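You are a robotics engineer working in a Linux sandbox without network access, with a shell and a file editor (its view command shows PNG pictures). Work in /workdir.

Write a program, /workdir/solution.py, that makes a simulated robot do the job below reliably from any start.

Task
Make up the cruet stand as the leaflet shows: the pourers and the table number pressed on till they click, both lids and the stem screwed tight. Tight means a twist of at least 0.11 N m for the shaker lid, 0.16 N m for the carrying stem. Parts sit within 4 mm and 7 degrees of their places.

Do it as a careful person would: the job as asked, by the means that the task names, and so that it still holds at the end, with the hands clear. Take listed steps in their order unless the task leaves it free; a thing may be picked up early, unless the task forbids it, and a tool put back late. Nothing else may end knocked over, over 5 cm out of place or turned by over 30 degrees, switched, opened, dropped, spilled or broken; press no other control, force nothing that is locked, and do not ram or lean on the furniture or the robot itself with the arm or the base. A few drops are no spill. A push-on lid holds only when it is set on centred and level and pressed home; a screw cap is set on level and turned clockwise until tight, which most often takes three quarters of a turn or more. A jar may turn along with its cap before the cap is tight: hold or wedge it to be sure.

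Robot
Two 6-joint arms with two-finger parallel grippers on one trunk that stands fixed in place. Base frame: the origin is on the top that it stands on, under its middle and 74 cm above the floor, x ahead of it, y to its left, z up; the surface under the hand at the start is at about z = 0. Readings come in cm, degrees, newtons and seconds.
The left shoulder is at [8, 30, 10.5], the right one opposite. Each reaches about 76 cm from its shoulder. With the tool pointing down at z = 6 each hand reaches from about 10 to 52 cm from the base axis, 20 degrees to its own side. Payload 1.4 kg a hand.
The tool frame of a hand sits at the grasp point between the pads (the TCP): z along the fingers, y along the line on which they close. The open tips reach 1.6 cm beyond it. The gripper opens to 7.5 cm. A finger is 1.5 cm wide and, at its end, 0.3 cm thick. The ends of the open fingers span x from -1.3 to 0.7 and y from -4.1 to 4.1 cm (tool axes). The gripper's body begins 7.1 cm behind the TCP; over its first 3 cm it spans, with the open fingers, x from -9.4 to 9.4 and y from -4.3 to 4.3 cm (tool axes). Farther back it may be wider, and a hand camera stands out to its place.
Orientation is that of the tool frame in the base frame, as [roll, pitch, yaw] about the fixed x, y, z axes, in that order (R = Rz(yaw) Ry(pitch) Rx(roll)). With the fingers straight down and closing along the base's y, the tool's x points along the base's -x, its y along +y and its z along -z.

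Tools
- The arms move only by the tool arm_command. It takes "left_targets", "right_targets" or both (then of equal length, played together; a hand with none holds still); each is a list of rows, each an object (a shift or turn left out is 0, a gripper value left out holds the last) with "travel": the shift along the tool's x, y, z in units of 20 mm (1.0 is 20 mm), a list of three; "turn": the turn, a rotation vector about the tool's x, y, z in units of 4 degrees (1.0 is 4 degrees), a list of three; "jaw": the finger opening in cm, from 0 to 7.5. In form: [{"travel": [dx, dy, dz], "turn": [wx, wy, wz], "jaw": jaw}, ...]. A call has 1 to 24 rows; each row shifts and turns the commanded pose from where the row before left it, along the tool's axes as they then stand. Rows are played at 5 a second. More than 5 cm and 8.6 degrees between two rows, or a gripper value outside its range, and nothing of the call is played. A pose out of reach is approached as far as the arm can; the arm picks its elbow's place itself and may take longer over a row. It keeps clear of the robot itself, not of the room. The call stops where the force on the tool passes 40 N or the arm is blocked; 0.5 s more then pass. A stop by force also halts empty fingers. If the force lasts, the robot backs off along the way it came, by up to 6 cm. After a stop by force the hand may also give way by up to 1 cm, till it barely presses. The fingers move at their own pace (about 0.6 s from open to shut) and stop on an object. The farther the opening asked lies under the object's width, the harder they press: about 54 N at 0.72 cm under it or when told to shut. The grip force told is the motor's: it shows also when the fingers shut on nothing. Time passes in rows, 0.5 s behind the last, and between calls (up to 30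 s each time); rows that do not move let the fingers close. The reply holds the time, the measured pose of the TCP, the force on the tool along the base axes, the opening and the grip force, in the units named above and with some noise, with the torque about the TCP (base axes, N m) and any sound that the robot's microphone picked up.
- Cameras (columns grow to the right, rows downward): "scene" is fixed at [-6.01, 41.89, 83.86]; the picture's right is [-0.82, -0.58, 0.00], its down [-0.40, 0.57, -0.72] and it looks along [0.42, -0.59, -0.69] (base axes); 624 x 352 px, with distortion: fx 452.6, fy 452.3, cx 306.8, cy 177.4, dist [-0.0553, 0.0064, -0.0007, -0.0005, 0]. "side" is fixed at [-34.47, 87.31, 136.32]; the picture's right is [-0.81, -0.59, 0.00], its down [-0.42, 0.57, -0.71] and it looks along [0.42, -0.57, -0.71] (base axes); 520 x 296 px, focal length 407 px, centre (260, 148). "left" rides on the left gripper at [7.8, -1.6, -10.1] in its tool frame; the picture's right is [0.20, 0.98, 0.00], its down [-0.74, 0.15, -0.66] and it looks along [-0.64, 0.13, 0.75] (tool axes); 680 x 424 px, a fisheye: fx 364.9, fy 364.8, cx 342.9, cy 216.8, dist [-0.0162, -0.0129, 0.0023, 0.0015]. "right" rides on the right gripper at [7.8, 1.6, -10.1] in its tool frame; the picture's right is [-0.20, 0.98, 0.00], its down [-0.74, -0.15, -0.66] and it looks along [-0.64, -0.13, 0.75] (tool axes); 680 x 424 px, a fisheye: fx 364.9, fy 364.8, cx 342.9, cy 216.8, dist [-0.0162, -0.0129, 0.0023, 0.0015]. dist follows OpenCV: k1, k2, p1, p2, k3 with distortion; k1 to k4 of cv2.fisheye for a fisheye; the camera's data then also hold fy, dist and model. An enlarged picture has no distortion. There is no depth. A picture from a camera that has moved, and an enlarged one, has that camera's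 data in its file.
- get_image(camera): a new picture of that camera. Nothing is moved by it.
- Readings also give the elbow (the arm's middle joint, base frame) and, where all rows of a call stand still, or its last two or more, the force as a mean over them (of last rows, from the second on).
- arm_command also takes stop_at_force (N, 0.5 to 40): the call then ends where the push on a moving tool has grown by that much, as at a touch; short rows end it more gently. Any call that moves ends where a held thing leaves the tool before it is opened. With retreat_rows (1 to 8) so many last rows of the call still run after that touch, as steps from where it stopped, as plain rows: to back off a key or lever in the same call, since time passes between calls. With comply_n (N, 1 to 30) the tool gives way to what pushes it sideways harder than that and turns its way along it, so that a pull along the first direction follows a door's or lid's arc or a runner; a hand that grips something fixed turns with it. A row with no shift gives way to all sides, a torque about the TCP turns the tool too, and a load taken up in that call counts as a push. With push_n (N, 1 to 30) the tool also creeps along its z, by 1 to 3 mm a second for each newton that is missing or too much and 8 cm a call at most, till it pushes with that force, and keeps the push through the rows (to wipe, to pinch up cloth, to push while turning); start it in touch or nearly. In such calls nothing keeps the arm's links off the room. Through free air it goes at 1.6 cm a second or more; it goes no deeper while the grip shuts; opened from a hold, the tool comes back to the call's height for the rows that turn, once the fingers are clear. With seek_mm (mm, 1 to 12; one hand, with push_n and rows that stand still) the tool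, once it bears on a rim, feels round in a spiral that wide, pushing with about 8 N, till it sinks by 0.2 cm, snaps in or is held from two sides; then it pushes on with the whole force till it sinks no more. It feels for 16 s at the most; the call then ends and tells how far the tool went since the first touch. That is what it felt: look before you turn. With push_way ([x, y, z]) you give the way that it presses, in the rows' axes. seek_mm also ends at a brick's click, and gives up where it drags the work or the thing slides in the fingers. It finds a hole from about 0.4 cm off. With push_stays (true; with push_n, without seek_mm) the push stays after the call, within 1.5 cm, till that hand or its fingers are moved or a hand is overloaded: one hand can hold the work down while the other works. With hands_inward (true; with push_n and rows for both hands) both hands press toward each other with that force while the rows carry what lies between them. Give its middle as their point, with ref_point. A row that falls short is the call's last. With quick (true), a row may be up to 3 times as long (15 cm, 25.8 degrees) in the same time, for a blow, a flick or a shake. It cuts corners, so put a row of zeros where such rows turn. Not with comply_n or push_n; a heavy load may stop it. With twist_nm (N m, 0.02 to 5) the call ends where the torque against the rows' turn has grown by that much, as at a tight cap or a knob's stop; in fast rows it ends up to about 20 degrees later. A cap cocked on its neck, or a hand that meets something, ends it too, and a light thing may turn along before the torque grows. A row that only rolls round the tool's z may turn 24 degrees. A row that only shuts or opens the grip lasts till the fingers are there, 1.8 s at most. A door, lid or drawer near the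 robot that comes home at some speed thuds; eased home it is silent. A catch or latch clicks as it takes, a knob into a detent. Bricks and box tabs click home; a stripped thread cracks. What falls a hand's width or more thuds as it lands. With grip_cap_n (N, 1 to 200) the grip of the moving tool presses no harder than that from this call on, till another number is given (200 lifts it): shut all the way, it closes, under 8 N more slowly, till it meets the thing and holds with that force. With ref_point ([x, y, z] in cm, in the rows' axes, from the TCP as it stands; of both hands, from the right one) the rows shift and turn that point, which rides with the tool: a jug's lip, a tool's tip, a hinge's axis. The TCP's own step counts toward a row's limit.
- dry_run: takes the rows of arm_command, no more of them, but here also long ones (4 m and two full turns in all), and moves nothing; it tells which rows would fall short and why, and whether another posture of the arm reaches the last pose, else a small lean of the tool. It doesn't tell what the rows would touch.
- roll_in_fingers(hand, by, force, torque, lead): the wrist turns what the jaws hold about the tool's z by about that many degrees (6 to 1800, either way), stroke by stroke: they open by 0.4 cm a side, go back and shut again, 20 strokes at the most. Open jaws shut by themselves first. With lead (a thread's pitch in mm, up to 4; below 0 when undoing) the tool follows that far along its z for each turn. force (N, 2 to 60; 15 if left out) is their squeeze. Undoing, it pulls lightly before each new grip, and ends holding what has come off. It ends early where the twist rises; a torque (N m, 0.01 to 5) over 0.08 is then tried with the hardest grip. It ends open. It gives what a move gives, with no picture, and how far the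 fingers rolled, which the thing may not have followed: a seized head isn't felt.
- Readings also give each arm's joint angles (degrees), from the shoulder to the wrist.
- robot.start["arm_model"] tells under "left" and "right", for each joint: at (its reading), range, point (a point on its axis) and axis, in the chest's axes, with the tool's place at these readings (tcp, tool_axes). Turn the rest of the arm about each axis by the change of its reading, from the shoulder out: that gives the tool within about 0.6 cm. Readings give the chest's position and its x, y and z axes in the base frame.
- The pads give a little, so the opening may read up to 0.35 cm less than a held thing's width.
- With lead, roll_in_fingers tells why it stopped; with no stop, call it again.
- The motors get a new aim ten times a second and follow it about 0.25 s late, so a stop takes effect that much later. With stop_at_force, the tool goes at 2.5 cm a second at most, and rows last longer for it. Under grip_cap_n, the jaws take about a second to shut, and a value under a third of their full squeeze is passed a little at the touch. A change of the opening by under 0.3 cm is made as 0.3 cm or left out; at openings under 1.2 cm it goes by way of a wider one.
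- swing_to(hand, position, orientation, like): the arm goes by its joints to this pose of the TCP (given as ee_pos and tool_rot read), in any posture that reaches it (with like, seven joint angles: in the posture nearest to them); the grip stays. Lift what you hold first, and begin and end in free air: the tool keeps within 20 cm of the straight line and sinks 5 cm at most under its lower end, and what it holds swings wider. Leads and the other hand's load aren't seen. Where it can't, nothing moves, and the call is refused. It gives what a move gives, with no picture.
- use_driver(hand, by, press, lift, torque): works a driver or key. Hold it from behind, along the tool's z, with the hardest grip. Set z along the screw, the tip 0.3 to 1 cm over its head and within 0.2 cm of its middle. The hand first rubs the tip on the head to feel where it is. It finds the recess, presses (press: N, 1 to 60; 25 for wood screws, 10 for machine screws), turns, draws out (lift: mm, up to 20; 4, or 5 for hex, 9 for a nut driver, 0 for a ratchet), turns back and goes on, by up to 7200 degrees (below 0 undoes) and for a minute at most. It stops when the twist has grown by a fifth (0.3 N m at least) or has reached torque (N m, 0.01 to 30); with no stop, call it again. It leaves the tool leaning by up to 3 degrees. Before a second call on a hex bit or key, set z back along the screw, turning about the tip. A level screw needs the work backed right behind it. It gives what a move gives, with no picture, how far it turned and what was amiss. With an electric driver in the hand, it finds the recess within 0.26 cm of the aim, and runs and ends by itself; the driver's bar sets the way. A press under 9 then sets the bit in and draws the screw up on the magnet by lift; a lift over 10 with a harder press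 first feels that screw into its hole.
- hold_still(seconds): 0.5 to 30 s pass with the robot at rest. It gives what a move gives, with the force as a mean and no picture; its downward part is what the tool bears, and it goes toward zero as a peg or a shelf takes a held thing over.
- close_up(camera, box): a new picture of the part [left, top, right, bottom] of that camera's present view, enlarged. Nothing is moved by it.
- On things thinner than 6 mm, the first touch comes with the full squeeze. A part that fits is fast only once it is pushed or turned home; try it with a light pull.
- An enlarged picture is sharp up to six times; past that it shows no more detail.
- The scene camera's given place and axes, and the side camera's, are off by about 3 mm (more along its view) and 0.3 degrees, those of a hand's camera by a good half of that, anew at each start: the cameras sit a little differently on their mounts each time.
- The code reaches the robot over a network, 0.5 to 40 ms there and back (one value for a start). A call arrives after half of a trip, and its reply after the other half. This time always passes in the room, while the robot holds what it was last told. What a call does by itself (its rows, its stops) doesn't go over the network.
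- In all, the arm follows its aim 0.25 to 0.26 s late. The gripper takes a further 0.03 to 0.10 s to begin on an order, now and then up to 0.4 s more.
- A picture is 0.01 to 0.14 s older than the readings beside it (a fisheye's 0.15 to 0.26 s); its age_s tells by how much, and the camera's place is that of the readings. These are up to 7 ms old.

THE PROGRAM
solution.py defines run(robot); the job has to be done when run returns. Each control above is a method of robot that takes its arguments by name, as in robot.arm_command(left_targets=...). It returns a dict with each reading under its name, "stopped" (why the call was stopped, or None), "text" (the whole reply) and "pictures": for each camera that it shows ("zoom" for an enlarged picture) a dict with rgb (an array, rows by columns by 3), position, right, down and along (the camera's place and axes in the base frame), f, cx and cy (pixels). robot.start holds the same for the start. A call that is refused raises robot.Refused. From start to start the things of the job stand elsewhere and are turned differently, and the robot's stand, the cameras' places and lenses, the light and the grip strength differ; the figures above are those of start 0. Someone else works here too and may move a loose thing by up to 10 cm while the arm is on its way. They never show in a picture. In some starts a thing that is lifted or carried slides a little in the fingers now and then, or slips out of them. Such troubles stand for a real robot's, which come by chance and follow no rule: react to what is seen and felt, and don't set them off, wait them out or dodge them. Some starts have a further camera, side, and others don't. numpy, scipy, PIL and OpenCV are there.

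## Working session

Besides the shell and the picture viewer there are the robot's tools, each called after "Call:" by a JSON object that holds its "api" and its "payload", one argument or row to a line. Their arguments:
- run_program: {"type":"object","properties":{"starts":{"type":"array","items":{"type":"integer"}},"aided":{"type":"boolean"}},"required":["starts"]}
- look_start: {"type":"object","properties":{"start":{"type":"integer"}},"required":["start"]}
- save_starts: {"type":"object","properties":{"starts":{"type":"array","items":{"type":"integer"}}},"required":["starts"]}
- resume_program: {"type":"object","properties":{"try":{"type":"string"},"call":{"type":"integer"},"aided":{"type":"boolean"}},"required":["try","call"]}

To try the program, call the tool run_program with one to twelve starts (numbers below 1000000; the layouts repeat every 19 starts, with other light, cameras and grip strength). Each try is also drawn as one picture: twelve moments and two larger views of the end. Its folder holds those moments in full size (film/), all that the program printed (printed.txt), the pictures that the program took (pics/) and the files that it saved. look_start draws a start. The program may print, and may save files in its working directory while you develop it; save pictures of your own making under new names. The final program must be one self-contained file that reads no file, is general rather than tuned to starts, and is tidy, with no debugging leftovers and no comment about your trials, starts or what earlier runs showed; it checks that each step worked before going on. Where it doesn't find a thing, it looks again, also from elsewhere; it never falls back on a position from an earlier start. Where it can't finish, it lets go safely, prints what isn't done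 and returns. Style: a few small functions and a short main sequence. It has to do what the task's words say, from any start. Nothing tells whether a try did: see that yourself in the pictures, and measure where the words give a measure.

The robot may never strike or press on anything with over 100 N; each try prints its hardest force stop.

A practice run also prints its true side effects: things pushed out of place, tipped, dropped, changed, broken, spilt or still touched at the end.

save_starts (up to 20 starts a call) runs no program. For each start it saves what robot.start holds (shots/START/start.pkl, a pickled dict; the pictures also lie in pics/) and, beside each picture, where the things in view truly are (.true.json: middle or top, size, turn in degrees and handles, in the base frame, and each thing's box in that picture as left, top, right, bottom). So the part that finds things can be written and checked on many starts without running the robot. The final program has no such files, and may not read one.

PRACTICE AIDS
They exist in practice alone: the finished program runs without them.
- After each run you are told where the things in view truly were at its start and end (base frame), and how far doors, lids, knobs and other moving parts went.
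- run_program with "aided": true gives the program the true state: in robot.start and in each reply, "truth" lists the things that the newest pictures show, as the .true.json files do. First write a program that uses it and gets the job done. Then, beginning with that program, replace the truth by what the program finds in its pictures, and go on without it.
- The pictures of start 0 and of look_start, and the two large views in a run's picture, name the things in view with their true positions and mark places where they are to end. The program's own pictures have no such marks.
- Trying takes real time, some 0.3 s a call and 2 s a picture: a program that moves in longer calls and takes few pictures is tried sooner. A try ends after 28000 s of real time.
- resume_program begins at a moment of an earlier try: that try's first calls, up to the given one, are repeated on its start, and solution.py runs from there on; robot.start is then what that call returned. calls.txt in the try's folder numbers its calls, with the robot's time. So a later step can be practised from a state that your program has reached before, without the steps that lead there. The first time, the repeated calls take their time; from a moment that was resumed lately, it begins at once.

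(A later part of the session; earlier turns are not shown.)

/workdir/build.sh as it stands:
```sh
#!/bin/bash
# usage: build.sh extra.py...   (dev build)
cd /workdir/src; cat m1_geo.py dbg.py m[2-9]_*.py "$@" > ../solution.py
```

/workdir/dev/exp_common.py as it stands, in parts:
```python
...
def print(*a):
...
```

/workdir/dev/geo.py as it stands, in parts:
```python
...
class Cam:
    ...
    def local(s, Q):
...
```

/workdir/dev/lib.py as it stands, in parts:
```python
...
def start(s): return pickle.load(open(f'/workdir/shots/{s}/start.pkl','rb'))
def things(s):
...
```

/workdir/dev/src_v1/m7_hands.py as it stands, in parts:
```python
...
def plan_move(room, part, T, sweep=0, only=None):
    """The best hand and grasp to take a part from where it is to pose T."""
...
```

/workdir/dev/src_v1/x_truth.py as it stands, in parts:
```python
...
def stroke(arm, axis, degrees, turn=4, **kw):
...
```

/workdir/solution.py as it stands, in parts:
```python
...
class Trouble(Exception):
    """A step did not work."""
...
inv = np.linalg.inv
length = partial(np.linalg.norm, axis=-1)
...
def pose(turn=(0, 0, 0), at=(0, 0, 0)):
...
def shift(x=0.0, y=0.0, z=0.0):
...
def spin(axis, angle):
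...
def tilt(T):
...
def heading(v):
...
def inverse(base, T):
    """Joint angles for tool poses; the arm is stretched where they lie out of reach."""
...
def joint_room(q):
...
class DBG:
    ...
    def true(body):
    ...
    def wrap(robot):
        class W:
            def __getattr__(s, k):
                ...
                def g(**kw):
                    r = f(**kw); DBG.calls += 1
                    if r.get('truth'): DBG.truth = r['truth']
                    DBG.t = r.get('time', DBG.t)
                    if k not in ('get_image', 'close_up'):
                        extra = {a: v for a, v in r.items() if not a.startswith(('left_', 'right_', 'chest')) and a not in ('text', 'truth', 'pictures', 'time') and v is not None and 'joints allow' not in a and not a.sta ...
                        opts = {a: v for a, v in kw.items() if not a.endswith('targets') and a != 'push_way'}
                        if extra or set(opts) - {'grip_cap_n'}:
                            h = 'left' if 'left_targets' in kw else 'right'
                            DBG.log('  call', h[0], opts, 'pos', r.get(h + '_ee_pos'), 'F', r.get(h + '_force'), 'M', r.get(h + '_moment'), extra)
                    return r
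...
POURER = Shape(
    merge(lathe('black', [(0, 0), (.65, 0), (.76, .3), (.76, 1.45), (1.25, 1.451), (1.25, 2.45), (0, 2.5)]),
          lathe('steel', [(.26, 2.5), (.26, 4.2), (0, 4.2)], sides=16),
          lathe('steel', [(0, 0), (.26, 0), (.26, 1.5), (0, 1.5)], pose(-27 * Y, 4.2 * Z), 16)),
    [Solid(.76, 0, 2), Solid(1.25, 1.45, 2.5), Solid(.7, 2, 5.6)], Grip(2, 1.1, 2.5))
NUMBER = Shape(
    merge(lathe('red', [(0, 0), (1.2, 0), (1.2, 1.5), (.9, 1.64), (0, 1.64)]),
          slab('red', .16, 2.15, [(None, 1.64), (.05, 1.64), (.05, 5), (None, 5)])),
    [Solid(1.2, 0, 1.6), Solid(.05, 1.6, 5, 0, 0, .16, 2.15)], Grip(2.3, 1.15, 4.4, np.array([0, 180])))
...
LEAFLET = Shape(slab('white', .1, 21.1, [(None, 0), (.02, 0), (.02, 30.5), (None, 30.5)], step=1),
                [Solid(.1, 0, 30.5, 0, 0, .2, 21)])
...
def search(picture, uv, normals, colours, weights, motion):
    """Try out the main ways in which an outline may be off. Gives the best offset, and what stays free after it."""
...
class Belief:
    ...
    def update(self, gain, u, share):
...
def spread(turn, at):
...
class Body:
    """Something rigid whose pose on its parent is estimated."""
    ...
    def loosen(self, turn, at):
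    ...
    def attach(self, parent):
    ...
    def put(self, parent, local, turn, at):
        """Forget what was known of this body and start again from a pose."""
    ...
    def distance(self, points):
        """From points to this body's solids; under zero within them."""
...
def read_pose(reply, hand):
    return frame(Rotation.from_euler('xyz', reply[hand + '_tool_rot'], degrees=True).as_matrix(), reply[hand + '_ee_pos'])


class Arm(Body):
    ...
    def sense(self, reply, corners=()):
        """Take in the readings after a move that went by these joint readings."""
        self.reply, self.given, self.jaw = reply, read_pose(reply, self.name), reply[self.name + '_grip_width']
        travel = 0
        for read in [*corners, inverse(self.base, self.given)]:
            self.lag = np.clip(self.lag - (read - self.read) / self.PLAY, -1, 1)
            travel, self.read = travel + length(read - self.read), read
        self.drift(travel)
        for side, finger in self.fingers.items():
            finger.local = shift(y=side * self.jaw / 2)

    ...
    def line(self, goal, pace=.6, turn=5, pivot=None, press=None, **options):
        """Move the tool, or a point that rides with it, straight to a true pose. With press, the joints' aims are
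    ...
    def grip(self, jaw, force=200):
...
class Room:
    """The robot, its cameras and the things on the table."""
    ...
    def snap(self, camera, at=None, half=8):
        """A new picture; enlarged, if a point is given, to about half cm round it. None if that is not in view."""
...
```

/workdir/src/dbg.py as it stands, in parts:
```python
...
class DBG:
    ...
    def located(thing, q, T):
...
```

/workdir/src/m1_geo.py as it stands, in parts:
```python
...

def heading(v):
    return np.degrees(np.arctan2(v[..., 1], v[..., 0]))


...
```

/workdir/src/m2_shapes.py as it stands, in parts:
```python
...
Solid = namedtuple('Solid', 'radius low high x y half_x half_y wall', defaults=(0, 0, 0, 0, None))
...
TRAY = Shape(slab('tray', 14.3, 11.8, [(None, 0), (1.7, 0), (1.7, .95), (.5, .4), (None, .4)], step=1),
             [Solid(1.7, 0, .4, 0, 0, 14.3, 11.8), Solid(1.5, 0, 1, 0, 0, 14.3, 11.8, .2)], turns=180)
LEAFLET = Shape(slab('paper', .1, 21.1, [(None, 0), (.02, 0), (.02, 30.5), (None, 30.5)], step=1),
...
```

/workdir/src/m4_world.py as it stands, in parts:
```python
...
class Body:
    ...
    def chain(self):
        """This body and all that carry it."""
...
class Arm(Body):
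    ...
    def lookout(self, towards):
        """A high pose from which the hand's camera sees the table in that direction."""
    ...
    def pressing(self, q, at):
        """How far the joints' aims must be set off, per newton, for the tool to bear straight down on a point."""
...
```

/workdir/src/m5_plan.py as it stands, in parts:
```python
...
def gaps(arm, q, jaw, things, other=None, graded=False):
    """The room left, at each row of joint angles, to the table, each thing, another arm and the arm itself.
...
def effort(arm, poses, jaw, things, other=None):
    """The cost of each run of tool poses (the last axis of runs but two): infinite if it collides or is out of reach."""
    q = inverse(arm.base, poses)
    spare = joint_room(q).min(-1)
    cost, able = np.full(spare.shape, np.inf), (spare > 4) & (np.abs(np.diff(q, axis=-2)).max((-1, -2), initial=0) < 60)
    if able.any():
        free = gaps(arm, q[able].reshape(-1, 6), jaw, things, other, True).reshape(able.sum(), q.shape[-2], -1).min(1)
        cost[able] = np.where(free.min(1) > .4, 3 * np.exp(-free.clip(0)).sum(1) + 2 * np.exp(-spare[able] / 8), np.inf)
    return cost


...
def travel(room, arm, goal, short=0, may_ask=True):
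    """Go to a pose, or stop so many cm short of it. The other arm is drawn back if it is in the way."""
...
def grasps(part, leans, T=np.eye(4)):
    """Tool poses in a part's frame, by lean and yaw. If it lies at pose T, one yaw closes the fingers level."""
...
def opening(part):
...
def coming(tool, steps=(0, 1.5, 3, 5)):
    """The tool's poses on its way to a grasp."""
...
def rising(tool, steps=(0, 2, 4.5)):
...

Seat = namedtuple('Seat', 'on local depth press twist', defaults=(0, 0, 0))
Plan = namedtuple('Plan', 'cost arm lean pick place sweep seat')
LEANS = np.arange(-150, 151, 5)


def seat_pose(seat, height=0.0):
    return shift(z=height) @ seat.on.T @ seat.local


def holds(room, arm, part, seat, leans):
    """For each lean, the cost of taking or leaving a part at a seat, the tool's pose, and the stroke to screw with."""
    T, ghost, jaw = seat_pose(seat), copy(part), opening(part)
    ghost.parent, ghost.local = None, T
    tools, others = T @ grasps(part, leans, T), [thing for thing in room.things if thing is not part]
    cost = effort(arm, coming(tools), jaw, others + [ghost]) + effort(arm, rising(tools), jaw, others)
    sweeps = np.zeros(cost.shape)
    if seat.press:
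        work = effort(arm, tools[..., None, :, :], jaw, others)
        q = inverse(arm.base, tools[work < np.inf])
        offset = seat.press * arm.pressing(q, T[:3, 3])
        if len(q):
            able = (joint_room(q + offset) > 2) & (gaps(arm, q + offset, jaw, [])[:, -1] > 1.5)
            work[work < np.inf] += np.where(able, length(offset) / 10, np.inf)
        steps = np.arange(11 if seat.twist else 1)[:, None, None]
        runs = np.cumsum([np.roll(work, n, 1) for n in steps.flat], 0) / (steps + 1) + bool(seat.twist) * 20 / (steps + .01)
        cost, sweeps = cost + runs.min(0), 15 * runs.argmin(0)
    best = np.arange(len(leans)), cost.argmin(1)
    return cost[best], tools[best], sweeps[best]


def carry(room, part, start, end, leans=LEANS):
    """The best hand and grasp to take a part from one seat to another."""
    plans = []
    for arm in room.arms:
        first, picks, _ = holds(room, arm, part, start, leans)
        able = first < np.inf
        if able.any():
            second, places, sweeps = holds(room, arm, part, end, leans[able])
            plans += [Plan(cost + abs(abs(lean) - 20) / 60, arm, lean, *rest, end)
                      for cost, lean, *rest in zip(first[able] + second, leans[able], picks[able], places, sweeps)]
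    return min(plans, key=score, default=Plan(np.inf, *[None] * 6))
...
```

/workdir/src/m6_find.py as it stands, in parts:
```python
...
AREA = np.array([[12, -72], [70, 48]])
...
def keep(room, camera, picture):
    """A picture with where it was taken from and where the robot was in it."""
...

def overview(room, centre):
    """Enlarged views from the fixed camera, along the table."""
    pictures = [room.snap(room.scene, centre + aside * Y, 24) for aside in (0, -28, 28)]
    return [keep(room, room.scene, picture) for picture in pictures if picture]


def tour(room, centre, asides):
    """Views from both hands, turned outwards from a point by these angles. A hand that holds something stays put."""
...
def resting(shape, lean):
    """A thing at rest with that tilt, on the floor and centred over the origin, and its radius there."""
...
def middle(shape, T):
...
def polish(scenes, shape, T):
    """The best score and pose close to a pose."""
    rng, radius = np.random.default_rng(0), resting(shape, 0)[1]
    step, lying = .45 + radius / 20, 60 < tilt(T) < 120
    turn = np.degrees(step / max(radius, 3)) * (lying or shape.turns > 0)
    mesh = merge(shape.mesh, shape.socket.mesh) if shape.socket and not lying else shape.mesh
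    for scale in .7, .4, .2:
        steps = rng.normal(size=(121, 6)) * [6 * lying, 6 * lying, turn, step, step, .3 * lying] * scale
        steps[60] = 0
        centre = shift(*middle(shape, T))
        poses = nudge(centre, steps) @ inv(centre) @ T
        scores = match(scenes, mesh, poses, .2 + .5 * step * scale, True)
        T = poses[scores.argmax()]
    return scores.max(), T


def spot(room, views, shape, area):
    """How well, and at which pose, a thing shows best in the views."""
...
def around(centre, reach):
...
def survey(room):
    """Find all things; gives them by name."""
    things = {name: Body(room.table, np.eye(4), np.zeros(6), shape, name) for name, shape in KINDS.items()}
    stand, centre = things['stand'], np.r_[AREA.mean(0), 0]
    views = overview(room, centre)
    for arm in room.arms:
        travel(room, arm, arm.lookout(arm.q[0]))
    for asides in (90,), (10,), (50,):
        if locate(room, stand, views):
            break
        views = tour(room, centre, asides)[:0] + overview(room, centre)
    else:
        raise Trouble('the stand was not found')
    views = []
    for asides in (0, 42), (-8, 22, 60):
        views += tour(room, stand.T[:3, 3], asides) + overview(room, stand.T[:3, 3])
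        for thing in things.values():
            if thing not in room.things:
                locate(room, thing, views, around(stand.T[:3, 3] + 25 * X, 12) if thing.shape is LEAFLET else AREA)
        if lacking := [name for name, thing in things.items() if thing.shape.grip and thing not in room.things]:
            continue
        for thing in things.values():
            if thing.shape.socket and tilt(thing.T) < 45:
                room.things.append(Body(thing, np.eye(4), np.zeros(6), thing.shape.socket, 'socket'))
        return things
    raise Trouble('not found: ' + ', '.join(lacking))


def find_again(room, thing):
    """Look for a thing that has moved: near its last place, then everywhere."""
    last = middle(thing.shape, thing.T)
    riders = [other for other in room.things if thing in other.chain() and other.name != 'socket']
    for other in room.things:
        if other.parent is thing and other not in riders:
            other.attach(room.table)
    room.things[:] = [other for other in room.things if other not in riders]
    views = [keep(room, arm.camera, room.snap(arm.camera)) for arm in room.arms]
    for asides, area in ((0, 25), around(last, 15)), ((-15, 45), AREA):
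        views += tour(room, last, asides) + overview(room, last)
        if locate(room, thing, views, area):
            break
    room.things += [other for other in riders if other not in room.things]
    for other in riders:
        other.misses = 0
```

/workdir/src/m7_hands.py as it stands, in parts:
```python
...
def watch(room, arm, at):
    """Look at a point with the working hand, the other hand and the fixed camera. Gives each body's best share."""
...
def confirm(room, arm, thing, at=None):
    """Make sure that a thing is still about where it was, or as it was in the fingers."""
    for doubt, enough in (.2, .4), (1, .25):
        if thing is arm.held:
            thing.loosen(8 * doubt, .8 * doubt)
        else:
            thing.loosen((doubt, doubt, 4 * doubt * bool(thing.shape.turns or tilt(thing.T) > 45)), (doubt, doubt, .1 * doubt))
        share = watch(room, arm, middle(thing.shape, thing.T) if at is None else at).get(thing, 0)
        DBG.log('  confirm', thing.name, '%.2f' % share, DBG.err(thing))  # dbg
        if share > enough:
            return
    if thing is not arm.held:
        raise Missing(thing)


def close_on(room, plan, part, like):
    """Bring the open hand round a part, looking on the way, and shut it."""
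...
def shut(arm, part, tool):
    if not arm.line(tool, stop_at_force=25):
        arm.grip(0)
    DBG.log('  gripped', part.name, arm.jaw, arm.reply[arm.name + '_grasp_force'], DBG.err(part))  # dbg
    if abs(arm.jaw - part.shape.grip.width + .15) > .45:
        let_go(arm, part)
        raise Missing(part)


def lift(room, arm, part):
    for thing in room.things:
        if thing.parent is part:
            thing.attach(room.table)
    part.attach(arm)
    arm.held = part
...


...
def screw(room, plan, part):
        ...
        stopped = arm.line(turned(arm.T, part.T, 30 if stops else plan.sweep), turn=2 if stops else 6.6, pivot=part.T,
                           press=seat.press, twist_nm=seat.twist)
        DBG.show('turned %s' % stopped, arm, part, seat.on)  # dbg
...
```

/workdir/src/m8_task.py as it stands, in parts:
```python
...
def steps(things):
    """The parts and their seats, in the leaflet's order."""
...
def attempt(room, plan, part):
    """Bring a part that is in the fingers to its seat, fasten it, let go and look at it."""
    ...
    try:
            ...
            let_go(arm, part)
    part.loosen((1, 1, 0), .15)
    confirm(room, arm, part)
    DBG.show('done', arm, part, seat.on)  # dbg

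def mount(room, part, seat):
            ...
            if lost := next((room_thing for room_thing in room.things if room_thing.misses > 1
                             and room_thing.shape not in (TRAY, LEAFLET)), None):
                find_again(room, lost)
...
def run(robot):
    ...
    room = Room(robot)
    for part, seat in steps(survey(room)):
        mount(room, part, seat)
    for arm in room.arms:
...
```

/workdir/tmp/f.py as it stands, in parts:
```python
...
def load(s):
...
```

```bash
cd /workdir; python - <<'E'
s=open('src/m7_hands.py').read()
s=s.replace("    if not arm.line(tool, stop_at_force=25):\n        arm.grip(0)\n","    arm.line(tool)\n    arm.grip(0)\n"); open('src/m7_hands.py','w').write(s)
E
cat > dev/mock.py <<'E'
# ideal robot for planner tests: exec after solution code
class Mock:
    class Refused(Exception): pass
    def __init__(s,n):
        s.start=pickle.load(open(f'/workdir/shots/{n}/start.pkl','rb')); s.T={h:read_pose(s.start,h) for h in('left','right')}; s.jaw=dict(left=7.5,right=7.5); s.width=0; s.rows=0; s.tw=0
        import glob,json; out={}
        for f in sorted(glob.glob(f'/workdir/shots/{n}/pics/*.true.json')):
            for t in json.load(open(f))['things']: out[(t['name'],tuple(t['centre']))]=t
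        s.start['truth']=list(out.values())
    def arm_command(s,**kw):
        r={'stopped':None,'text':'','heard':'snap'}
        if 'twist_nm' in kw:
            s.tw+=1
            if s.tw%3!=1: r['stopped']='twist'
        for h in s.T:
            for row in kw.get(h+'_targets',[]):
                tr,tu=np.array(row.get('travel',[0,0,0]))*2,np.array(row.get('turn',[0,0,0]))*4; assert length(tr)<5 and length(tu)<8.6,(tr,tu); s.rows+=1
                s.T[h]=s.T[h]@pose(tu,tr); s.jaw[h]=row.get('jaw',s.jaw[h]) or s.width
            r.update({h+'_ee_pos':s.T[h][:3,3],h+'_tool_rot':Rotation.from_matrix(s.T[h][:3,:3]).as_euler('xyz',degrees=True),h+'_grip_width':s.jaw[h],h+'_grasp_force':0,h+'_force':[0,0,0],h+'_moment':[0,0,0]})
        return r
def true_things(room,axis=0):
    tr=[t for t in DBG.truth if 'size' in t]; P={}; used=[]
    for name,shape in KINDS.items():
        if shape is LEAFLET: T=P['stand'].T@pose(29*Y,(17,0,0))
        else:
            key=next(k for k in DBG.NAMES if k in name.split()); t=next(t for t in tr if t['name']==DBG.NAMES[key] and not any(length(np.subtract(t['centre'],u))<.5 for u in used)); used.append(t['centre'])
            T=shift(*t['centre'])@spin(Z,(t['yaw']+90 if t['tilt']<9 else t['yaw']-90 if shape is NUMBER else axis))@spin(Y,t['tilt'])@shift(z=-t['size'][2]/2)
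        P[name]=Body(room.table,T,spread(0,.3),shape,name); room.things.append(P[name])
    for thing in P.values():
        if thing.shape.socket and tilt(thing.T)<45: room.things.append(Body(thing,np.eye(4),np.zeros(6),thing.shape.socket,'socket'))
    return P
E
cat > tmp/p.py <<'E'
import sys
exec(open('../solution.py').read()); exec(open('../dev/mock.py').read())
def show(p): return '%s%d c%.0f%s'%(p.arm.name[0],p.lean,p.cost,' s%d'%p.sweep if p.sweep else '')
for n in map(int,sys.argv[1:]):
    m=Mock(n); room=Room(DBG.wrap(m)); P=true_things(room); print(n,end=': ')
    for part,seat in steps(P):
        T0=part.T
        for ax in (range(0,360,60) if part.shape is POURER and tilt(T0)>45 else [0]):
            c=shift(*middle(part.shape,T0)); part.parent,part.local=room.table,c@spin(Z,ax)@inv(c)@T0
            for k in range(3):
                t=time.time()
                try: p=plan_move(room,part,seat)
                except Trouble as e: print('FAIL',part.name,ax,end='; '); break
                print(part.name[:6] if k==0 and ax==0 else '',show(p),'%ds'%(time.time()-t) if time.time()-t>5 else '',end='')
                if p.seat is seat: print(end=';'); break
                print('->',p.seat.local[:2,3].round(),'t%d'%tilt(p.seat.local),end=''); part.local=p.seat.local
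        for o in room.things:
            if o.parent is part: o.attach(room.table)
        part.parent,part.local=seat.on,seat.local
    print(flush=True)
E
./build.sh; cd tmp; export OMP_NUM_THREADS=1 OPENBLAS_NUM_THREADS=1; (timeout 550 python p.py 0 2 3 > a.txt 2>&1 & timeout 550 python p.py 4 14 16 > b.txt 2>&1; wait); cat a.txt b.txt
```

```text
0: stem r30 c4 s135 ;oil cr l45 c2 ;vinega r-20 c3 ;first  r25 c3 ;second r90 c14 ; l80 c17 ; r85 c14 ; r-50 c7 ; r-90 c15 78s-> [ 22. -16.] t89 r60 c5 ; l120 c12 77s-> [ 20. -17.] t89 r60 c6 ;salt s r45 c2 ;pepper r40 c2 ;first  r40 c11 s90 ;second r35 c13 s75 ;toothp r45 c5 ;table  r105 c16 8s-> [ 22. -16.] t105 r75 c9 ;
2: stem r30 c4 s135 ;oil cr l45 c3 ;vinega r45 c4 ;first  r25 c3 ;second r20 c3 ;salt s r45 c2 ;pepper r40 c2 ;first  r40 c11 s90 ;second r35 c13 s75 ;toothp r45 c5 ;table  r105 c18 9s-> [ 22. -16.] t105 r75 c9 ;
3: stem r45 c5 s120 ;oil cr l40 c2 ;vinega l-30 c5 ;first  l30 c3 ;FAIL second pourer 0;  l80 c16 ; l-65 c8 ;FAIL second pourer 180;  l-95 c18 37s-> [22.  6.] t89 l60 c6 ; r80 c15 ;salt s r45 c2 ;pepper r-25 c2 ;first  l45 c11 s120 ;second r45 c11 s90 ;toothp r50 c5 ;table  r75 c11 ;
4: stem r30 c4 s135 ;oil cr l50 c3 ;vinega r45 c4 ;first  r25 c3 ;second r20 c3 ;salt s r45 c2 ;pepper r40 c2 ;first  r40 c11 s90 ;second r35 c13 s75 ;toothp r45 c5 ;table  r135 c19 8s-> [20. 23.] t105 l85 c9 ;
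14: stem r30 c4 s120 ;oil cr l40 c2 ;vinega r30 c3 ;first  l25 c3 ;second r115 c12 30s-> [ 21. -17.] t89 r60 c6 ; l80 c15 ; r80 c12 ; r-55 c10 ; l-90 c16 25s-> [22.  1.] t89 r-45 c6 ; r80 c13 ;salt s r40 c2 ;pepper r-20 c2 ;first  l45 c11 s120 ;second r35 c12 s75 ;toothp r45 c5 ;table  r-75 c18 -> [22. -0.] t105 r75 c8 ;
16: stem r40 c5 s120 ;oil cr l40 c2 ;vinega l-30 c4 ;first  l30 c3 ;FAIL second pourer 0;  l80 c16 ; l-55 c7 ;FAIL second pourer 180;  l-90 c17 34s-> [23.  5.] t89 r60 c6 ; r80 c16 ;salt s r45 c2 ;pepper r-25 c2 ;first  l45 c11 s120 ;second r45 c12 s90 ;toothp r45 c5 ;table  r-90 c18 -> [ 22. -10.] t105 l75 c8 ;
```

```bash
cd /workdir; python - <<'E'
s=open('src/m5_plan.py').read()
s=s[:s.index("Seat = namedtuple")]+'''Seat = namedtuple('Seat', 'on local depth press twist', defaults=(0, 0, 0))
Plan = namedtuple('Plan', 'cost arm lean pick place sweep seat')
LEANS = np.arange(-150, 151, 5)


def seat_pose(seat, height=0.0):
    return shift(z=height) @ seat.on.T @ seat.local


def score(candidate):
    return candidate[0]


def working(arm, tools, seat, jaw, things):
    """For tool poses by lean and yaw, the cost of pressing or screwing from each, and the stroke to screw with."""
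    cost = effort(arm, tools[..., None, :, :], jaw, things)
    q = inverse(arm.base, tools[cost < np.inf])
    if len(q):
        offset = seat.press * arm.pressing(q, seat_pose(seat)[:3, 3])
        able = (joint_room(q + offset) > 2) & (gaps(arm, q + offset, jaw, [])[:, -1] > 1.5)
        cost[cost < np.inf] += np.where(able, (length(offset) / 14) ** 2, np.inf)
    counts = np.arange(11 if seat.twist else 1)[:, None, None]
    runs = np.cumsum([np.roll(cost, n, 1) for n in counts.flat], 0) / (counts + 1) + bool(seat.twist) * 20 / (counts + .01)
    return runs.min(0), 15 * runs.argmin(0)


def holds(room, things, part, seat, wanted=True):
    """By arm and lean, the cost of taking or leaving a part at a seat among these things, the tool's pose and the stroke."""
    T, ghost, jaw, found = seat_pose(seat), copy(part), opening(part), []
    ghost.parent, ghost.local = None, T
    tools, others = T @ grasps(part, LEANS, T), [thing for thing in things if thing.name != part.name]
    for arm, leans in zip(room.arms, np.broadcast_to(wanted, (2, len(LEANS)))):
        fair = leans[:, None] & (np.abs(tools[..., 2, 1]) < .55) & (tools[..., 2, 2] < .4)
        cost, (work, sweeps) = np.full(fair.shape, np.inf), (0, 0 * fair)
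        cost[fair] = effort(arm, coming(tools[fair]), jaw, others + [ghost]) + effort(arm, rising(tools[fair]), jaw, others)
        if seat.press:
            work, sweeps = working(arm, tools, seat, jaw, others)
        best = np.arange(len(LEANS)), (cost + work).argmin(1)
        found.append([(cost + work)[best], tools[best], sweeps[best]])
    return [np.array(column) for column in zip(*found)]


def carry(room, first, second, seat):
    """The best plan that joins the holds at two seats."""
    cost = first[0] + second[0] + np.abs(np.abs(LEANS) - 20) / 60
    k = np.unravel_index(cost.argmin(), cost.shape)
    return Plan(cost[k], room.arms[k[0]], LEANS[k[1]], first[1][k], second[1][k], second[2][k], seat)


def rests(room, part):
    """Seats on the bare table between the arms. What comes in a socket is too slim to stand there."""
    places = np.array(list(itertools.product(range(20, 45, 4), range(-30, 31, 4), [.2])))
    places = places[np.min([thing.distance(places) for thing in room.things if thing is not part], 0) > 3.9]
    for place, lean in itertools.product(places[::len(places) // 14 + 1], list(part.shape.tilts)[bool(part.shape.socket):]):
        for yaw in range(0, 360 if lean % 180 else 180 if part.shape.turns else 1, 30):
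            yield Seat(room.table, shift(*place[:2]) @ spin(Z, yaw) @ resting(part.shape, lean)[0])


def plan_move(room, part, seat, later=None):
    """How to take a part to its seat, or first to a rest where it can be gripped anew.
    If the part's turn has not come yet, later are the things as they will stand by then."""
    here = Seat(room.table, part.T)
    start, end = holds(room, room.things, part, here), holds(room, later or room.things, part, seat)
    best = carry(room, holds(room, later, part, here) if later else start, end, seat)
    if best.cost > (12 if tilt(part.T) > 45 else 40):
        for rest in [seat._replace(press=0, twist=0), *rests(room, part)]:
            there = holds(room, later or room.things, part, rest, np.minimum(start[0], end[0]) < np.inf)
            early = later and rest.on is not room.table
            plan = carry(room, holds(room, later, part, here) if early else start, there, rest)
            best = min(best, plan._replace(cost=plan.cost + carry(room, there, end, seat).cost), key=score)
    if best.cost == np.inf:
        raise Trouble(f'no way to take the {part.name}')
    return best
'''
open('src/m5_plan.py','w').write(s)
E
cat > tmp/p.py <<'E'
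import sys
exec(open('../solution.py').read()); exec(open('../dev/mock.py').read())
def show(p): return '%s%d c%.0f%s'%(p.arm.name[0],p.lean,p.cost,' s%d'%p.sweep if p.sweep else '')
for n in map(int,sys.argv[1:]):
    m=Mock(n); room=Room(DBG.wrap(m)); P=true_things(room); print(n,end=': ')
    G={k:copy(v) for k,v in P.items()}; later=list(G.values())+[t for t in room.things if t.name=='socket']
    for ghost,seat in steps(G):
        part=P[ghost.name]; T0=part.T
        for ax in (range(0,360,60) if part.shape is POURER and tilt(T0)>45 else [0] if tilt(T0)>45 else []):
            c=shift(*middle(part.shape,T0)); part.parent,part.local=room.table,c@spin(Z,ax)@inv(c)@T0
            print('\n  ',part.name[:6],'%d'%heading(part.T[:3,2]),end=' ')
            for k in range(3):
                t=time.time()
                keep_=room.things
                try:
                    if k: room.things=later
                    p=plan_move(room,part,seat,None if k else later)
                except Trouble as e: print('FAIL',end='; '); break
                finally: room.things=keep_
                print(show(p),'%ds'%(time.time()-t) if time.time()-t>5 else '',end='')
                if p.seat is seat: print(end=';'); break
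                print('->',p.seat.local[:2,3].round() if p.seat.on is room.table else 'seat','t%d '%tilt(p.seat.local),end=''); part.local=seat_pose(p.seat)
            part.local=T0
        ghost.parent,ghost.local=seat.on,seat.local
    print(flush=True)
E
./build.sh; cd tmp; export OMP_NUM_THREADS=1 OPENBLAS_NUM_THREADS=1; (timeout 550 python p.py 0 2 3 9 > a.txt 2>&1 & timeout 550 python p.py 4 14 16 8 > b.txt 2>&1; wait); cat a.txt b.txt
```

```text
0: 
   second 0 r95 c11 8s-> [ 22. -15.] t89 r60 c6 ;
   second 59 r125 c14 7s-> [ 21. -16.] t89 r65 c6 ;
   second 119 r85 c13 7s-> seat t0 r25 c3 ;
   second 180 r-50 c7 ;
   second -120 l100 c19 7s-> [21. 28.] t89 r-45 c6 ;
   second -59 FAIL; 
   table  14 r105 c18 -> [ 22. -15.] t105 r75 c11 ;
2: 
   table  -84 r95 c17 -> seat t0 r30 c3 ;
3: 
   second 0 r110 c14 7s-> [22. -7.] t89 r60 c6 ;
   second 59 r125 c14 8s-> [19.  8.] t89 l75 c7 ;
   second 119 l-65 c9 ;
   second 180 r-70 c14 7s-> [26.  7.] t89 l60 c6 ;
   second -120 l90 c13 7s-> [26.  7.] t89 l60 c6 ;
   second -59 r90 c12 8s-> [ 26. -11.] t89 r60 c6 ;
   table  -113 r75 c11 ;
9: 
   second 0 r110 c16 5s-> [ 21. -20.] t89 r60 c6 ;
   second 59 r115 c12 6s-> [ 21. -20.] t89 r60 c6 ;
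   second 119 r80 c12 ;
   second 180 r-70 c16 5s-> [ 22. -19.] t89 r60 c5 ;
   second -120 FAIL; 
   second -59 r-70 c15 5s-> [ 22. -19.] t89 r60 c5 ;
   table  -115 FAIL; 
4: 
   table  27 r140 c19 -> [19. 24.] t105 l85 c9 ;
14: 
   second 0 l110 c10 9s-> [21.  4.] t89 r-45 c6 ;
   second 59 r110 c11 10s-> [ 21. -16.] t89 r60 c6 ;
   second 119 l-60 c9 10s-> [23. -2.] t89 l60 c6 ;
   second 180 r-55 c10 ;
   second -120 r-65 c9 9s-> [ 23. -10.] t89 l60 c6 ;
   second -59 l110 c10 10s-> [21.  4.] t89 r-45 c6 ;
   table  164 r-80 c18 -> [ 22. -14.] t105 l75 c8 ;
16: 
   second 0 l110 c10 12s-> [22.  7.] t89 l60 c6 ;
   second 59 r120 c12 13s-> [22. -3.] t89 r60 c6 ;
   second 119 l-55 c8 ;
   second 180 l-65 c9 10s-> [ 26. -11.] t89 r60 c6 ;
   second -120 r-55 c10 12s-> [23. -2.] t89 r60 c6 ;
   second -59 l110 c12 11s-> [22.  7.] t89 l60 c6 ;
   table  -108 r-85 c15 -> [ 22. -10.] t105 l75 c8 ;
8: 
   table  -24 r120 c20 -> [ 21. -24.] t105 r75 c11 ;
```

```bash
cd /workdir/tmp; cat > g.py <<'E'
import sys
exec(open('../solution.py').read()); exec(open('../dev/mock.py').read())
for n in range(19):
    m=Mock(n); room=Room(DBG.wrap(m)); P=true_things(room)
    G={k:copy(v) for k,v in P.items()}; later=list(G.values())+[t for t in room.things if t.name=='socket']
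    for ghost,seat in steps(G):
        if ghost.shape is NUMBER: break
        ghost.parent,ghost.local=seat.on,seat.local
    part=P['table number']; here=Seat(room.table,part.T); print(n,middle(NUMBER,part.T).round(1),'%d'%heading(part.T[:3,2]),end=' ')
    for things in room.things,later,[]:
        c=holds(room,things,part,here)[0]; k=np.unravel_index(c.argmin(),c.shape); print('| %s%d c%.0f n%d'%('lr'[k[0]],LEANS[k[1]],c[k],np.isfinite(c).sum()),end=' ')
    print()
    if n==9:
        arm=room.arms[1]; tools=part.T@grasps(part,LEANS,part.T)
        for k in range(len(LEANS)):
            for j in 0,1:
                if tools[k,j,2,2]<-.6:
                    q=inverse(arm.base,coming(tools[k,j])); g=gaps(arm,q,opening(part),room.things,None,True).min(0)
                    if joint_room(q).max()>-8: print('   ',LEANS[k],q[0].round(),joint_room(q).round(),joint_room(inverse(arm.base,rising(tools[k,j]))).round(),[(n,round(x,1)) for n,x in zip(['tab']+[t.name for t in room.things]+['self'],g.tolist()) if x<1])
E
python g.py
```

```text
0 [ 43.3 -43.3   1.3] 14 | r110 c3 n8 | r115 c3 n11 | r120 c1 n11 
1 [ 49.4 -25.4   0.9] 133 | r-80 c3 n6 | l-150 cinf n0 | r-90 c3 n10 
2 [ 50.6 -16.7   0.9] -84 | r-85 c4 n13 | r-85 c6 n13 | r100 c3 n17 
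3 [ 47.  -21.4   1.3] -113 | r-100 c4 n5 | r-90 c4 n13 | r-85 c1 n15 
4 [ 51.4 -30.4   0.9] 27 | r135 c4 n6 | r135 c5 n5 | r120 c3 n9 
5 [ 46.4 -41.2   1.4] 49 | r105 c3 n8 | r115 c3 n20 | r125 c1 n21 
6 [ 49.  -41.    1.3] 104 | r-90 c4 n15 | r-95 c4 n13 | r-75 c1 n18 
7 [ 48.8 -21.9   1.3] 70 | r115 c5 n8 | r125 c4 n16 | r130 c1 n17 
8 [ 51.4 -39.2   1.6] -24 | r120 c4 n5 | r110 c14 n1 | r115 c1 n9 
9 [ 51.2 -44.1   1.3] -115 | l-150 cinf n0 | l-150 cinf n0 | r90 c3 n9 
    -130 [ -4.  68. -59.  91. -23. -67.] [ -3. -12. -15. -17.] [ -3. -11. -17.] [('first tray', 0.3), ('leaflet', -2.6)]
    -125 [ -5.  63. -53.  87. -19. -69.] [  1.  -4. -14. -16.] [  1.  -5. -15.] [('first tray', 0.2), ('leaflet', -2.0)]
    -120 [ -7.  60. -48.  83. -14. -71.] [  5.   0.  -5. -15.] [  5.  -1. -11.] [('first tray', 0.1), ('leaflet', -1.8)]
    -115 [ -8.  57. -45.  80. -10. -73.] [  8.   4.  -1. -11.] [ 8.  2. -6.] [('first tray', 0.1), ('leaflet', -1.9)]
    -110 [-10.  55. -42.  78.  -5. -75.] [10.  6.  2. -5.] [10.  5. -3.] [('first tray', -0.0), ('leaflet', -1.8)]
    -105 [-12.  53. -39.  76.   0. -77.] [12.  8.  4. -2.] [12.  7. -0.] [('first tray', -0.0), ('leaflet', -1.1)]
    -100 [-14.  51. -37.  75.   5. -79.] [13. 10.  6.  0.] [13.  9.  2.] [('first tray', -0.1), ('leaflet', -0.5), ('stem', 0.8)]
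    -95 [-15.  50. -35.  73.  10. -80.] [15. 11.  8.  2.] [15. 10.  3.] [('first tray', -0.0), ('leaflet', 0.1), ('stem', 0.1)]
    -90 [-17.  49. -33.  72.  15. -82.] [16. 12.  9.  3.] [16. 11.  4.] [('first tray', -0.0), ('leaflet', 0.7), ('stem', -0.4)]
    -85 [-19.  48. -32.  72.  20. -84.] [16. 13.  9.  4.] [16. 12.  5.] [('first tray', 0.0), ('stem', -1.1)]
    -80 [-21.  48. -31.  71.  25. -86.] [17. 13. 10.  4.] [17. 12.  6.] [('first tray', 0.1), ('stem', -1.7)]
    -75 [-23.  48. -30.  71.  30. -88.] [17. 13. 10.  4.] [17. 12.  6.] [('first tray', 0.1), ('stem', -1.6)]
    -70 [-25.  49. -30.  72.  35. -90.] [16. 13.  9.  3.] [16. 12.  6.] [('first tray', 0.2), ('stem', -1.8)]
    -65 [-27.  49. -30.  72.  40. -92.] [16. 12.  8.  2.] [16. 12.  6.] [('first tray', 0.2), ('stem', -1.8)]
    -60 [-28.  51. -31.  73.  45. -95.] [15. 11.  6.  0.] [15. 10.  5.] [('first tray', 0.2), ('stem', -1.9), ('socket', 0.5)]
    -55 [-30.  52. -31.  75.  50. -98.] [13.  8.  4. -3.] [13.  9.  3.] [('tab', 0.7), ('first tray', 0.3), ('stem', -1.8), ('socket', 0.0)]
    55 [-37.  62. -34.  76.  49.  72.] [12.  8.  4. -2.] [12.  9.  5.] [('tab', -2.3), ('first tray', -1.8), ('stem', -2.5), ('socket', -1.8)]
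    60 [-36.  59. -32.  74.  44.  74.] [14. 11.  7.  1.] [14. 11.  6.] [('tab', -1.3), ('first tray', -1.6), ('stem', -2.6), ('socket', -1.9)]
    65 [-35.  57. -31.  72.  39.  77.] [16. 12.  9.  3.] [16. 12.  7.] [('tab', -0.3), ('first tray', -0.9), ('stem', -3.2), ('socket', -0.8)]
    70 [-34.  55. -30.  71.  35.  79.] [17. 14. 10.  5.] [17. 13.  8.] [('tab', 0.8), ('first tray', -0.7), ('stem', -3.4), ('socket', 0.3)]
    75 [-33.  53. -29.  70.  30.  81.] [18. 14. 11.  6.] [18. 14.  9.] [('first tray', -0.4), ('stem', -2.6)]
    80 [-31.  52. -29.  70.  25.  83.] [18. 15. 11.  6.] [18. 14.  9.] [('first tray', -0.2), ('stem', -1.9)]
    85 [-30.  50. -29.  70.  20.  85.] [18. 15. 11.  6.] [18. 14.  8.] [('first tray', -0.2), ('stem', -2.1)]
    90 [-28.  49. -29.  70.  15.  87.] [18. 14. 11.  6.] [18. 13.  8.] [('first tray', -0.2), ('stem', -1.4)]
    95 [-26.  49. -30.  71.  10.  89.] [17. 14. 10.  5.] [17. 13.  7.] [('first tray', -0.2), ('stem', -0.5)]
    100 [-24.  48. -30.  72.   5.  91.] [16. 13. 10.  4.] [16. 12.  6.] [('first tray', -0.3), ('stem', 0.6)]
    105 [-23.  49. -31.  73.   0.  92.] [15. 12.  8.  3.] [15. 11.  4.] [('first tray', -0.2)]
    110 [-21.  49. -33.  74.  -5.  94.] [14. 10.  7.  1.] [14.  9.  3.] [('first tray', -0.1)]
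    115 [-19.  50. -35.  76. -10.  96.] [12.  8.  5. -1.] [12.  7.  1.] [('first tray', 0.1)]
    120 [-17.  51. -37.  78. -15.  98.] [10.  6.  2. -4.] [10.  5. -2.] [('first tray', 0.2), ('leaflet', 0.6)]
    125 [-15.  52. -39.  81. -20. 101.] [ 7.  3. -1. -9.] [ 7.  2. -5.] [('first tray', 0.2), ('leaflet', -0.1)]
    130 [-13.  54. -43.  84. -24. 103.] [  4.  -0.  -5. -16.] [ 4. -1. -9.] [('first tray', 0.2), ('leaflet', -0.8)]
    135 [-11.  57. -46.  87. -29. 106.] [  1.  -4. -10. -20.] [  1.  -5. -15.] [('first tray', 0.2), ('leaflet', -1.5)]
    140 [-10.  60. -51.  92. -34. 109.] [ -4. -10. -20. -22.] [ -4. -10. -21.] [('first tray', 0.3), ('leaflet', -1.9)]
10 [ 43.9 -37.9   1.5] 27 | r115 c3 n9 | r105 c3 n12 | r115 c1 n12 
11 [ 50.5 -24.    0.9] 64 | r130 c3 n10 | r135 c5 n7 | r125 c3 n13 
12 [ 47.4 -40.8   1.3] -43 | r130 c5 n5 | l-150 cinf n0 | r125 c1 n10 
13 [ 49.9 -22.    0.9] 139 | r-80 c3 n7 | l-150 cinf n0 | r-90 c3 n9 
14 [ 45.7 -25.4   1.3] 164 | r-80 c6 n8 | r-75 c6 n8 | r-90 c1 n11 
15 [ 41.6 -43.1   1.5] 26 | r115 c2 n10 | r115 c2 n12 | r115 c1 n12 
16 [49.6 -8.1  0.9] -108 | r-80 c3 n7 | r-90 c7 n2 | r-80 c3 n7 
17 [ 48.  -19.2   1.3] -162 | r-80 c5 n6 | r-60 c5 n6 | r-85 c1 n10 
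18 [ 50.9 -26.4   0.9] -40 | r135 c4 n5 | l-150 cinf n0 | r120 c3 n9 
```

```bash
cd /workdir; cat > dev/ed.py <<'E'
def sub(f,*pairs):
    s=open('/workdir/src/'+f).read()
    for a,b in zip(pairs[::2],pairs[1::2]):
        assert s.count(a)==1,(f,a,s.count(a)); s=s.replace(a,b)
    open('/workdir/src/'+f,'w').write(s)
def func(f,name,new):
    """replace a top-level function"""
    import re
    s=open('/workdir/src/'+f).read()
    m=re.search(r'^def %s\(.*?(?=^\S|\Z)'%name,s,re.S|re.M); m=re.search(r'^def %s\(.*?\n(?=\n\n\S|\n*\Z)'%name,s,re.S|re.M); assert m,name
    open('/workdir/src/'+f,'w').write(s[:m.start()]+new.strip('\n')+'\n'+s[m.end():] if new else s[:m.start()]+s[m.end():].lstrip('\n'))
E
python - <<'E'
exec(open('/workdir/dev/ed.py').read())
sub('m2_shapes.py',"Solid(1.5, 0, 1, 0, 0, 14.3, 11.8, .2)","Solid(1.5, 0, .8, 0, 0, 14.3, 11.8, .2)")
sub('m5_plan.py',"""        cost[able] = np.where(free.min(1) > .4, 3 * np.exp(-free.clip(0)).sum(1) + 2 * np.exp(-spare[able] / 8), np.inf)""",
"""        tight = 3 * np.exp(-free.clip(-1)) + 25 * (.4 - free).clip(0)
        cost[able] = np.where(free.min(1) > -.4, tight.sum(1) + 2 * np.exp(-spare[able] / 8), np.inf)""")
func('m5_plan.py','plan_move','''
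def plan_move(room, part, seat, later=()):
    """How to take a part to its seat, or first to a rest where it can be gripped anew.
    If the part's turn has not come yet, later are the things as they will stand by then."""
    here = Seat(room.table, part.T)
    now, then, end = [holds(room, things or room.things, part, place) for things, place in (((), here), (later, here), (later, seat))]
    best = carry(room, then, end, seat)
    if best.cost > (12 if tilt(part.T) > 45 else 45):
        choices = [(seat._replace(press=0, twist=0), then, later or room.things)]
        for rest, start, things in choices + [(rest, now, [*room.things, *later]) for rest in rests(room, part)]:
            there = holds(room, things, part, rest, np.minimum(start[0], end[0]) < np.inf)
            plan = carry(room, start, there, rest)
            best = min(best, plan._replace(cost=plan.cost + carry(room, there, end, seat).cost), key=score)
    if best.cost == np.inf:
        raise Trouble(f'no way to take the {part.name}')
    return best
''')
func('m6_find.py','locate','''
def locate(room, thing, views, area=AREA, enough=.22):
    """Put a thing where it shows best, if it shows well enough anywhere."""
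    quality, T = spot(room, views, thing.shape, area)
    DBG.located(thing, quality, T)  # dbg
    if quality > enough:
        thing.put(room.table, T, *((7, .5) if lying(T) else ((.7, .7, 2 * bool(thing.shape.turns)), (.5, .5, .1))))
        room.things.append(thing)
    return quality > enough
''')
func('m6_find.py','find_again','''
def find_again(room, thing):
    """Look for a thing anew: from where the hands are, then from elsewhere and farther afield."""
    last = middle(thing.shape, thing.T)
    free_sockets(room, thing)
    riders = [other for other in room.things if thing in other.chain()]
    room.things[:] = [other for other in room.things if other not in riders]
    try:
        views = [keep(room, arm.camera, room.snap(arm.camera)) for arm in room.arms]
        for asides, reach, enough in ((), 10, .42), ((0, 25), 15, .32), ((-15, 45), 99, .22):
            views += tour(room, last, asides) + overview(room, last, [0] if reach < 99 else [-28, 28])
            if locate(room, thing, views, around(last, reach), enough):
                break
    finally:
        room.things[:0] = [other for other in riders if other not in room.things]
        for other in riders:
            other.misses = 0


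def free_sockets(room, part):
    for thing in room.things:
        if thing.parent is part and thing.name == 'socket':
            thing.attach(room.table)
''')
sub('m6_find.py',"def overview(room, centre):","def overview(room, centre, asides=(0, -28, 28)):","for aside in (0, -28, 28)]","for aside in asides]",
"    step, lying = .45 + radius / 20, 60 < tilt(T) < 120\n","    step, loose = .45 + radius / 20, lying(T)\n","(lying or shape","(loose or shape","and not lying else","and not loose else","[6 * lying, 6 * lying, turn, step, step, .3 * lying]","[6 * loose, 6 * loose, turn, step, step, .3 * loose]",
"thing.shape.socket and tilt(thing.T) < 45","thing.shape.socket and not lying(thing.T)")
sub('m1_geo.py',"def heading(v):","def lying(T):\n    return 45 < tilt(T) < 135\n\n\ndef heading(v):")
sub('m7_hands.py',"""    for thing in room.things:
        if thing.parent is part:
            thing.attach(room.table)
    part.attach(arm)""","    free_sockets(room, part)\n    part.attach(arm)","or tilt(thing.T) > 45))","or lying(thing.T)))")
func('m7_hands.py','seated','''
def seated(part, seat, slack=1):
    off = inv(seat_pose(seat)) @ part.T
    return length(off[:3, 3]) < .4 * slack and tilt(off) < 6 * slack
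''')
func('m7_hands.py','fetch','''
def inspect(room, part):
    """Go near a part that has toppled and see just how it lies."""
    cost, tools, _ = holds(room, room.things, part, Seat(room.table, part.T))
    k = np.unravel_index(cost.argmin(), cost.shape)
    if cost[k] < np.inf:
        room.arms[k[0]].grip(7.5)
        travel(room, room.arms[k[0]], coming(tools[k], [5])[0], short=4)
    find_again(room, part)
    confirm(room, room.arms[k[0]], part)


def fetch(room, plan, part):
    """Take hold of a part, and lift it unless it already is where it is to be fastened."""
    arm, planned = plan.arm, part.T
    there = plan.seat.press and seated(part, plan.seat, 2.5)
    like = plan.place if there else plan.pick
    DBG.log('PLAN', part.name, '%.1f' % plan.cost, plan.arm.name, plan.lean, plan.sweep, plan.seat.on.name, *plan.seat.local[:3, 2:].T)  # dbg
    arm.grip(opening(part))
    travel(room, arm, coming(like, [5])[0], short=6)
    confirm(room, arm, part)
    if length(part.T[:3, 3] - planned[:3, 3]) > 1.5:
        raise Trouble(f'the {part.name} has moved')
    close_on(room, plan, part, like)
    if not there:
        lift(room, arm, part)
''')
func('m8_task.py','mount','''
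def mount(room, part, seat, later=()):
    """Get a part fast on its seat, trying again after whatever goes wrong.
    If its turn only comes later, it is at most moved to a handier place."""
    plan, reason = None, 'it does not stay in its place'
    for _ in range(8):
        try:
            for thing in room.things:
                if thing.misses > 1 and thing.shape not in (TRAY, LEAFLET) and thing.parent not in room.arms:
                    find_again(room, thing)
                    break
            if not (plan and plan.arm.held):
                if tilt(part.T) > 45:
                    inspect(room, part)
                plan = plan_move(room, part, seat, later)
                if later and plan.seat.on is not room.table:
                    return
                fetch(room, plan, part)
            attempt(room, plan, part)
            if plan.seat.press:
                return
            confirm(room, plan.arm, part)
            if later or plan.seat is seat and seated(part, seat):
                return
        except Trouble as trouble:
            reason = trouble
            DBG.log('TROUBLE', trouble)  # dbg
    if plan and plan.arm.held:
        attempt(room, plan._replace(place=plan.pick, seat=Seat(room.table, plan.pick @ part.local)), part)
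    if not later:
        raise Trouble(f'{part.name}: {reason}')


def lay_out(room, things):
    """While the stand is bare, move the parts that lie where they could hardly be taken later."""
    future = {name: copy(thing) for name, thing in things.items()}
    for part, seat in steps(future):
        if tilt(part.T) > 45:
            mount(room, things[part.name], seat, list(future.values()))
        part.parent, part.local = seat.on, seat.local
''')
sub('m8_task.py',"""    part.loosen((1, 1, 0), .15)
    confirm(room, arm, part)
""","""    part.loosen((1, 1, 0), .15)
    watch(room, arm, middle(part.shape, part.T))
""","""    for part, seat in steps(survey(room)):
""","""    things = survey(room)
    lay_out(room, things)
    for part, seat in steps(things):
""")
E
sed -i 's/thing.shape not in (TRAY, LEAFLET)/(thing.shape.grip or thing.shape is STAND)/' src/m8_task.py
cat > tmp/t.py <<'E'
import sys
exec(open('../solution.py').read()); exec(open('../dev/mock.py').read())
Room.snap=lambda *a,**k:None
confirm=find_again=lambda *a:None
_s=shut
def shut(arm,part,tool): m.width=part.shape.grip.width; _s(arm,part,tool)
_r=route
def route(room,arm,goal):
    t=time.time(); p=_r(room,arm,goal)
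    if p is None or time.time()-t>8: print('[route',arm.name,p if p is None else len(p),'%.0fs]'%(time.time()-t),end=' ')
    return p
def log(*a):
    if a[0]=='PLAN': print(a[1][:6],a[2],a[3][0]+str(a[4]),a[5] or '','' if a[6] else a[8][:2].round(),end='; ',flush=True)
    if a[0]=='TROUBLE': print('TROUBLE',a[1],end='; ')
DBG.log=log
for n in sys.argv[1:]:
    n,axis=map(int,(n+':0').split(':')[:2])
    def survey(room):
        P=true_things(room,axis)
        for arm in room.arms: travel(room,arm,arm.lookout(arm.q[0]))
        return P
    print('\n==',n,axis,end=' '); t=time.time(); m=Mock(n)
    try: run(m)
    except Trouble as e: print('FAILED',e)
    print('%ds rows %d'%(time.time()-t,m.rows))
E
./build.sh; cd tmp; export OMP_NUM_THREADS=1 OPENBLAS_NUM_THREADS=1; (timeout 570 python t.py 0:49 3:-15 9:0 > a.txt 2>&1 & timeout 570 python t.py 4 14:137 16:-5 > b.txt 2>&1; wait); cat a.txt b.txt
```

```text
== 0 49 table  17.7 r105  [ 22. -15.]; stem 4.1 r30 135 ; oil cr 1.9 l45  ; [route left None 0s] oil cr 5.7 l50  ; oil cr 5.7 l50  ; oil cr 5.7 l50  ; oil cr 5.7 l50  ; oil cr 5.7 l50  ; oil cr 5.7 l50  ; oil cr 5.7 l50  ; FAILED oil cruet: it does not stay in its place
35s rows 1295

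== 3 -15 second 14.5 r105  [22. -7.]; stem 4.3 r45 120 ; oil cr 1.7 l35  ; oil cr 2.9 l45  ; oil cr 4.3 l50  ; oil cr 4.8 l45  ; oil cr 4.3 l50  ; oil cr 4.8 l45  ; oil cr 4.3 l50  ; oil cr 4.8 l45  ; FAILED oil cruet: it does not stay in its place
27s rows 1179

== 9 0 second 15.5 r110  [ 21. -20.]; stem 4.1 r30 135 ; oil cr 1.9 l45  ; [route left None 0s] oil cr 5.7 l50  ; oil cr 5.7 l50  ; oil cr 5.7 l50  ; oil cr 5.7 l50  ; oil cr 5.7 l50  ; oil cr 5.7 l50  ; oil cr 5.7 l50  ; FAILED oil cruet: it does not stay in its place
28s rows 1283

== 4 0 table  18.9 r140  [19. 24.]; [route right None 0s] stem 4.0 r30 135 ; oil cr 2.6 l45  ; [route left None 0s] oil cr 6.2 l50  ; oil cr 6.9 r5  ; [route right None 0s] oil cr 3.0 r-25  ; oil cr 3.5 r-30  ; oil cr 3.7 r-30  ; oil cr 3.7 r-30  ; oil cr 3.7 r-30  ; FAILED oil cruet: it does not stay in its place
19s rows 1323

== 14 137 second 9.0 l-60  [23. -2.]; table  18.0 r-80  [ 22. -14.]; [route right None 0s] stem 4.0 r35 135 ; oil cr 1.5 l35  ; [route left None 0s] oil cr 2.7 l45  ; oil cr 3.4 l45  ; oil cr 3.4 l45  ; oil cr 3.4 l45  ; oil cr 3.4 l45  ; oil cr 3.4 l45  ; oil cr 3.4 l45  ; FAILED oil cruet: it does not stay in its place
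34s rows 1296

== 16 -5 second 10.4 l110  [22.  7.]; table  15.4 r-85  [ 22. -10.]; stem 4.4 r40 120 ; oil cr 1.7 l35  ; [route left None 0s] [route left None 7s] TROUBLE no free way for the left arm; [route left None 7s] [route left None 8s] TROUBLE no free way for the left arm; [route left None 7s] [route left None 7s] TROUBLE no free way for the left arm; [route left None 7s] [route left None 7s] TROUBLE no free way for the left arm; [route left None 7s] [route left None 7s] TROUBLE no free way for the left arm; [route left None 7s] [route left None 8s] TROUBLE no free way for the left arm; [route left None 7s] [route left None 7s] TROUBLE no free way for the left arm; [route left None 7s] [route left None 7s] TROUBLE no free way for the left arm; FAILED oil cruet: no free way for the left arm
140s rows 651
```

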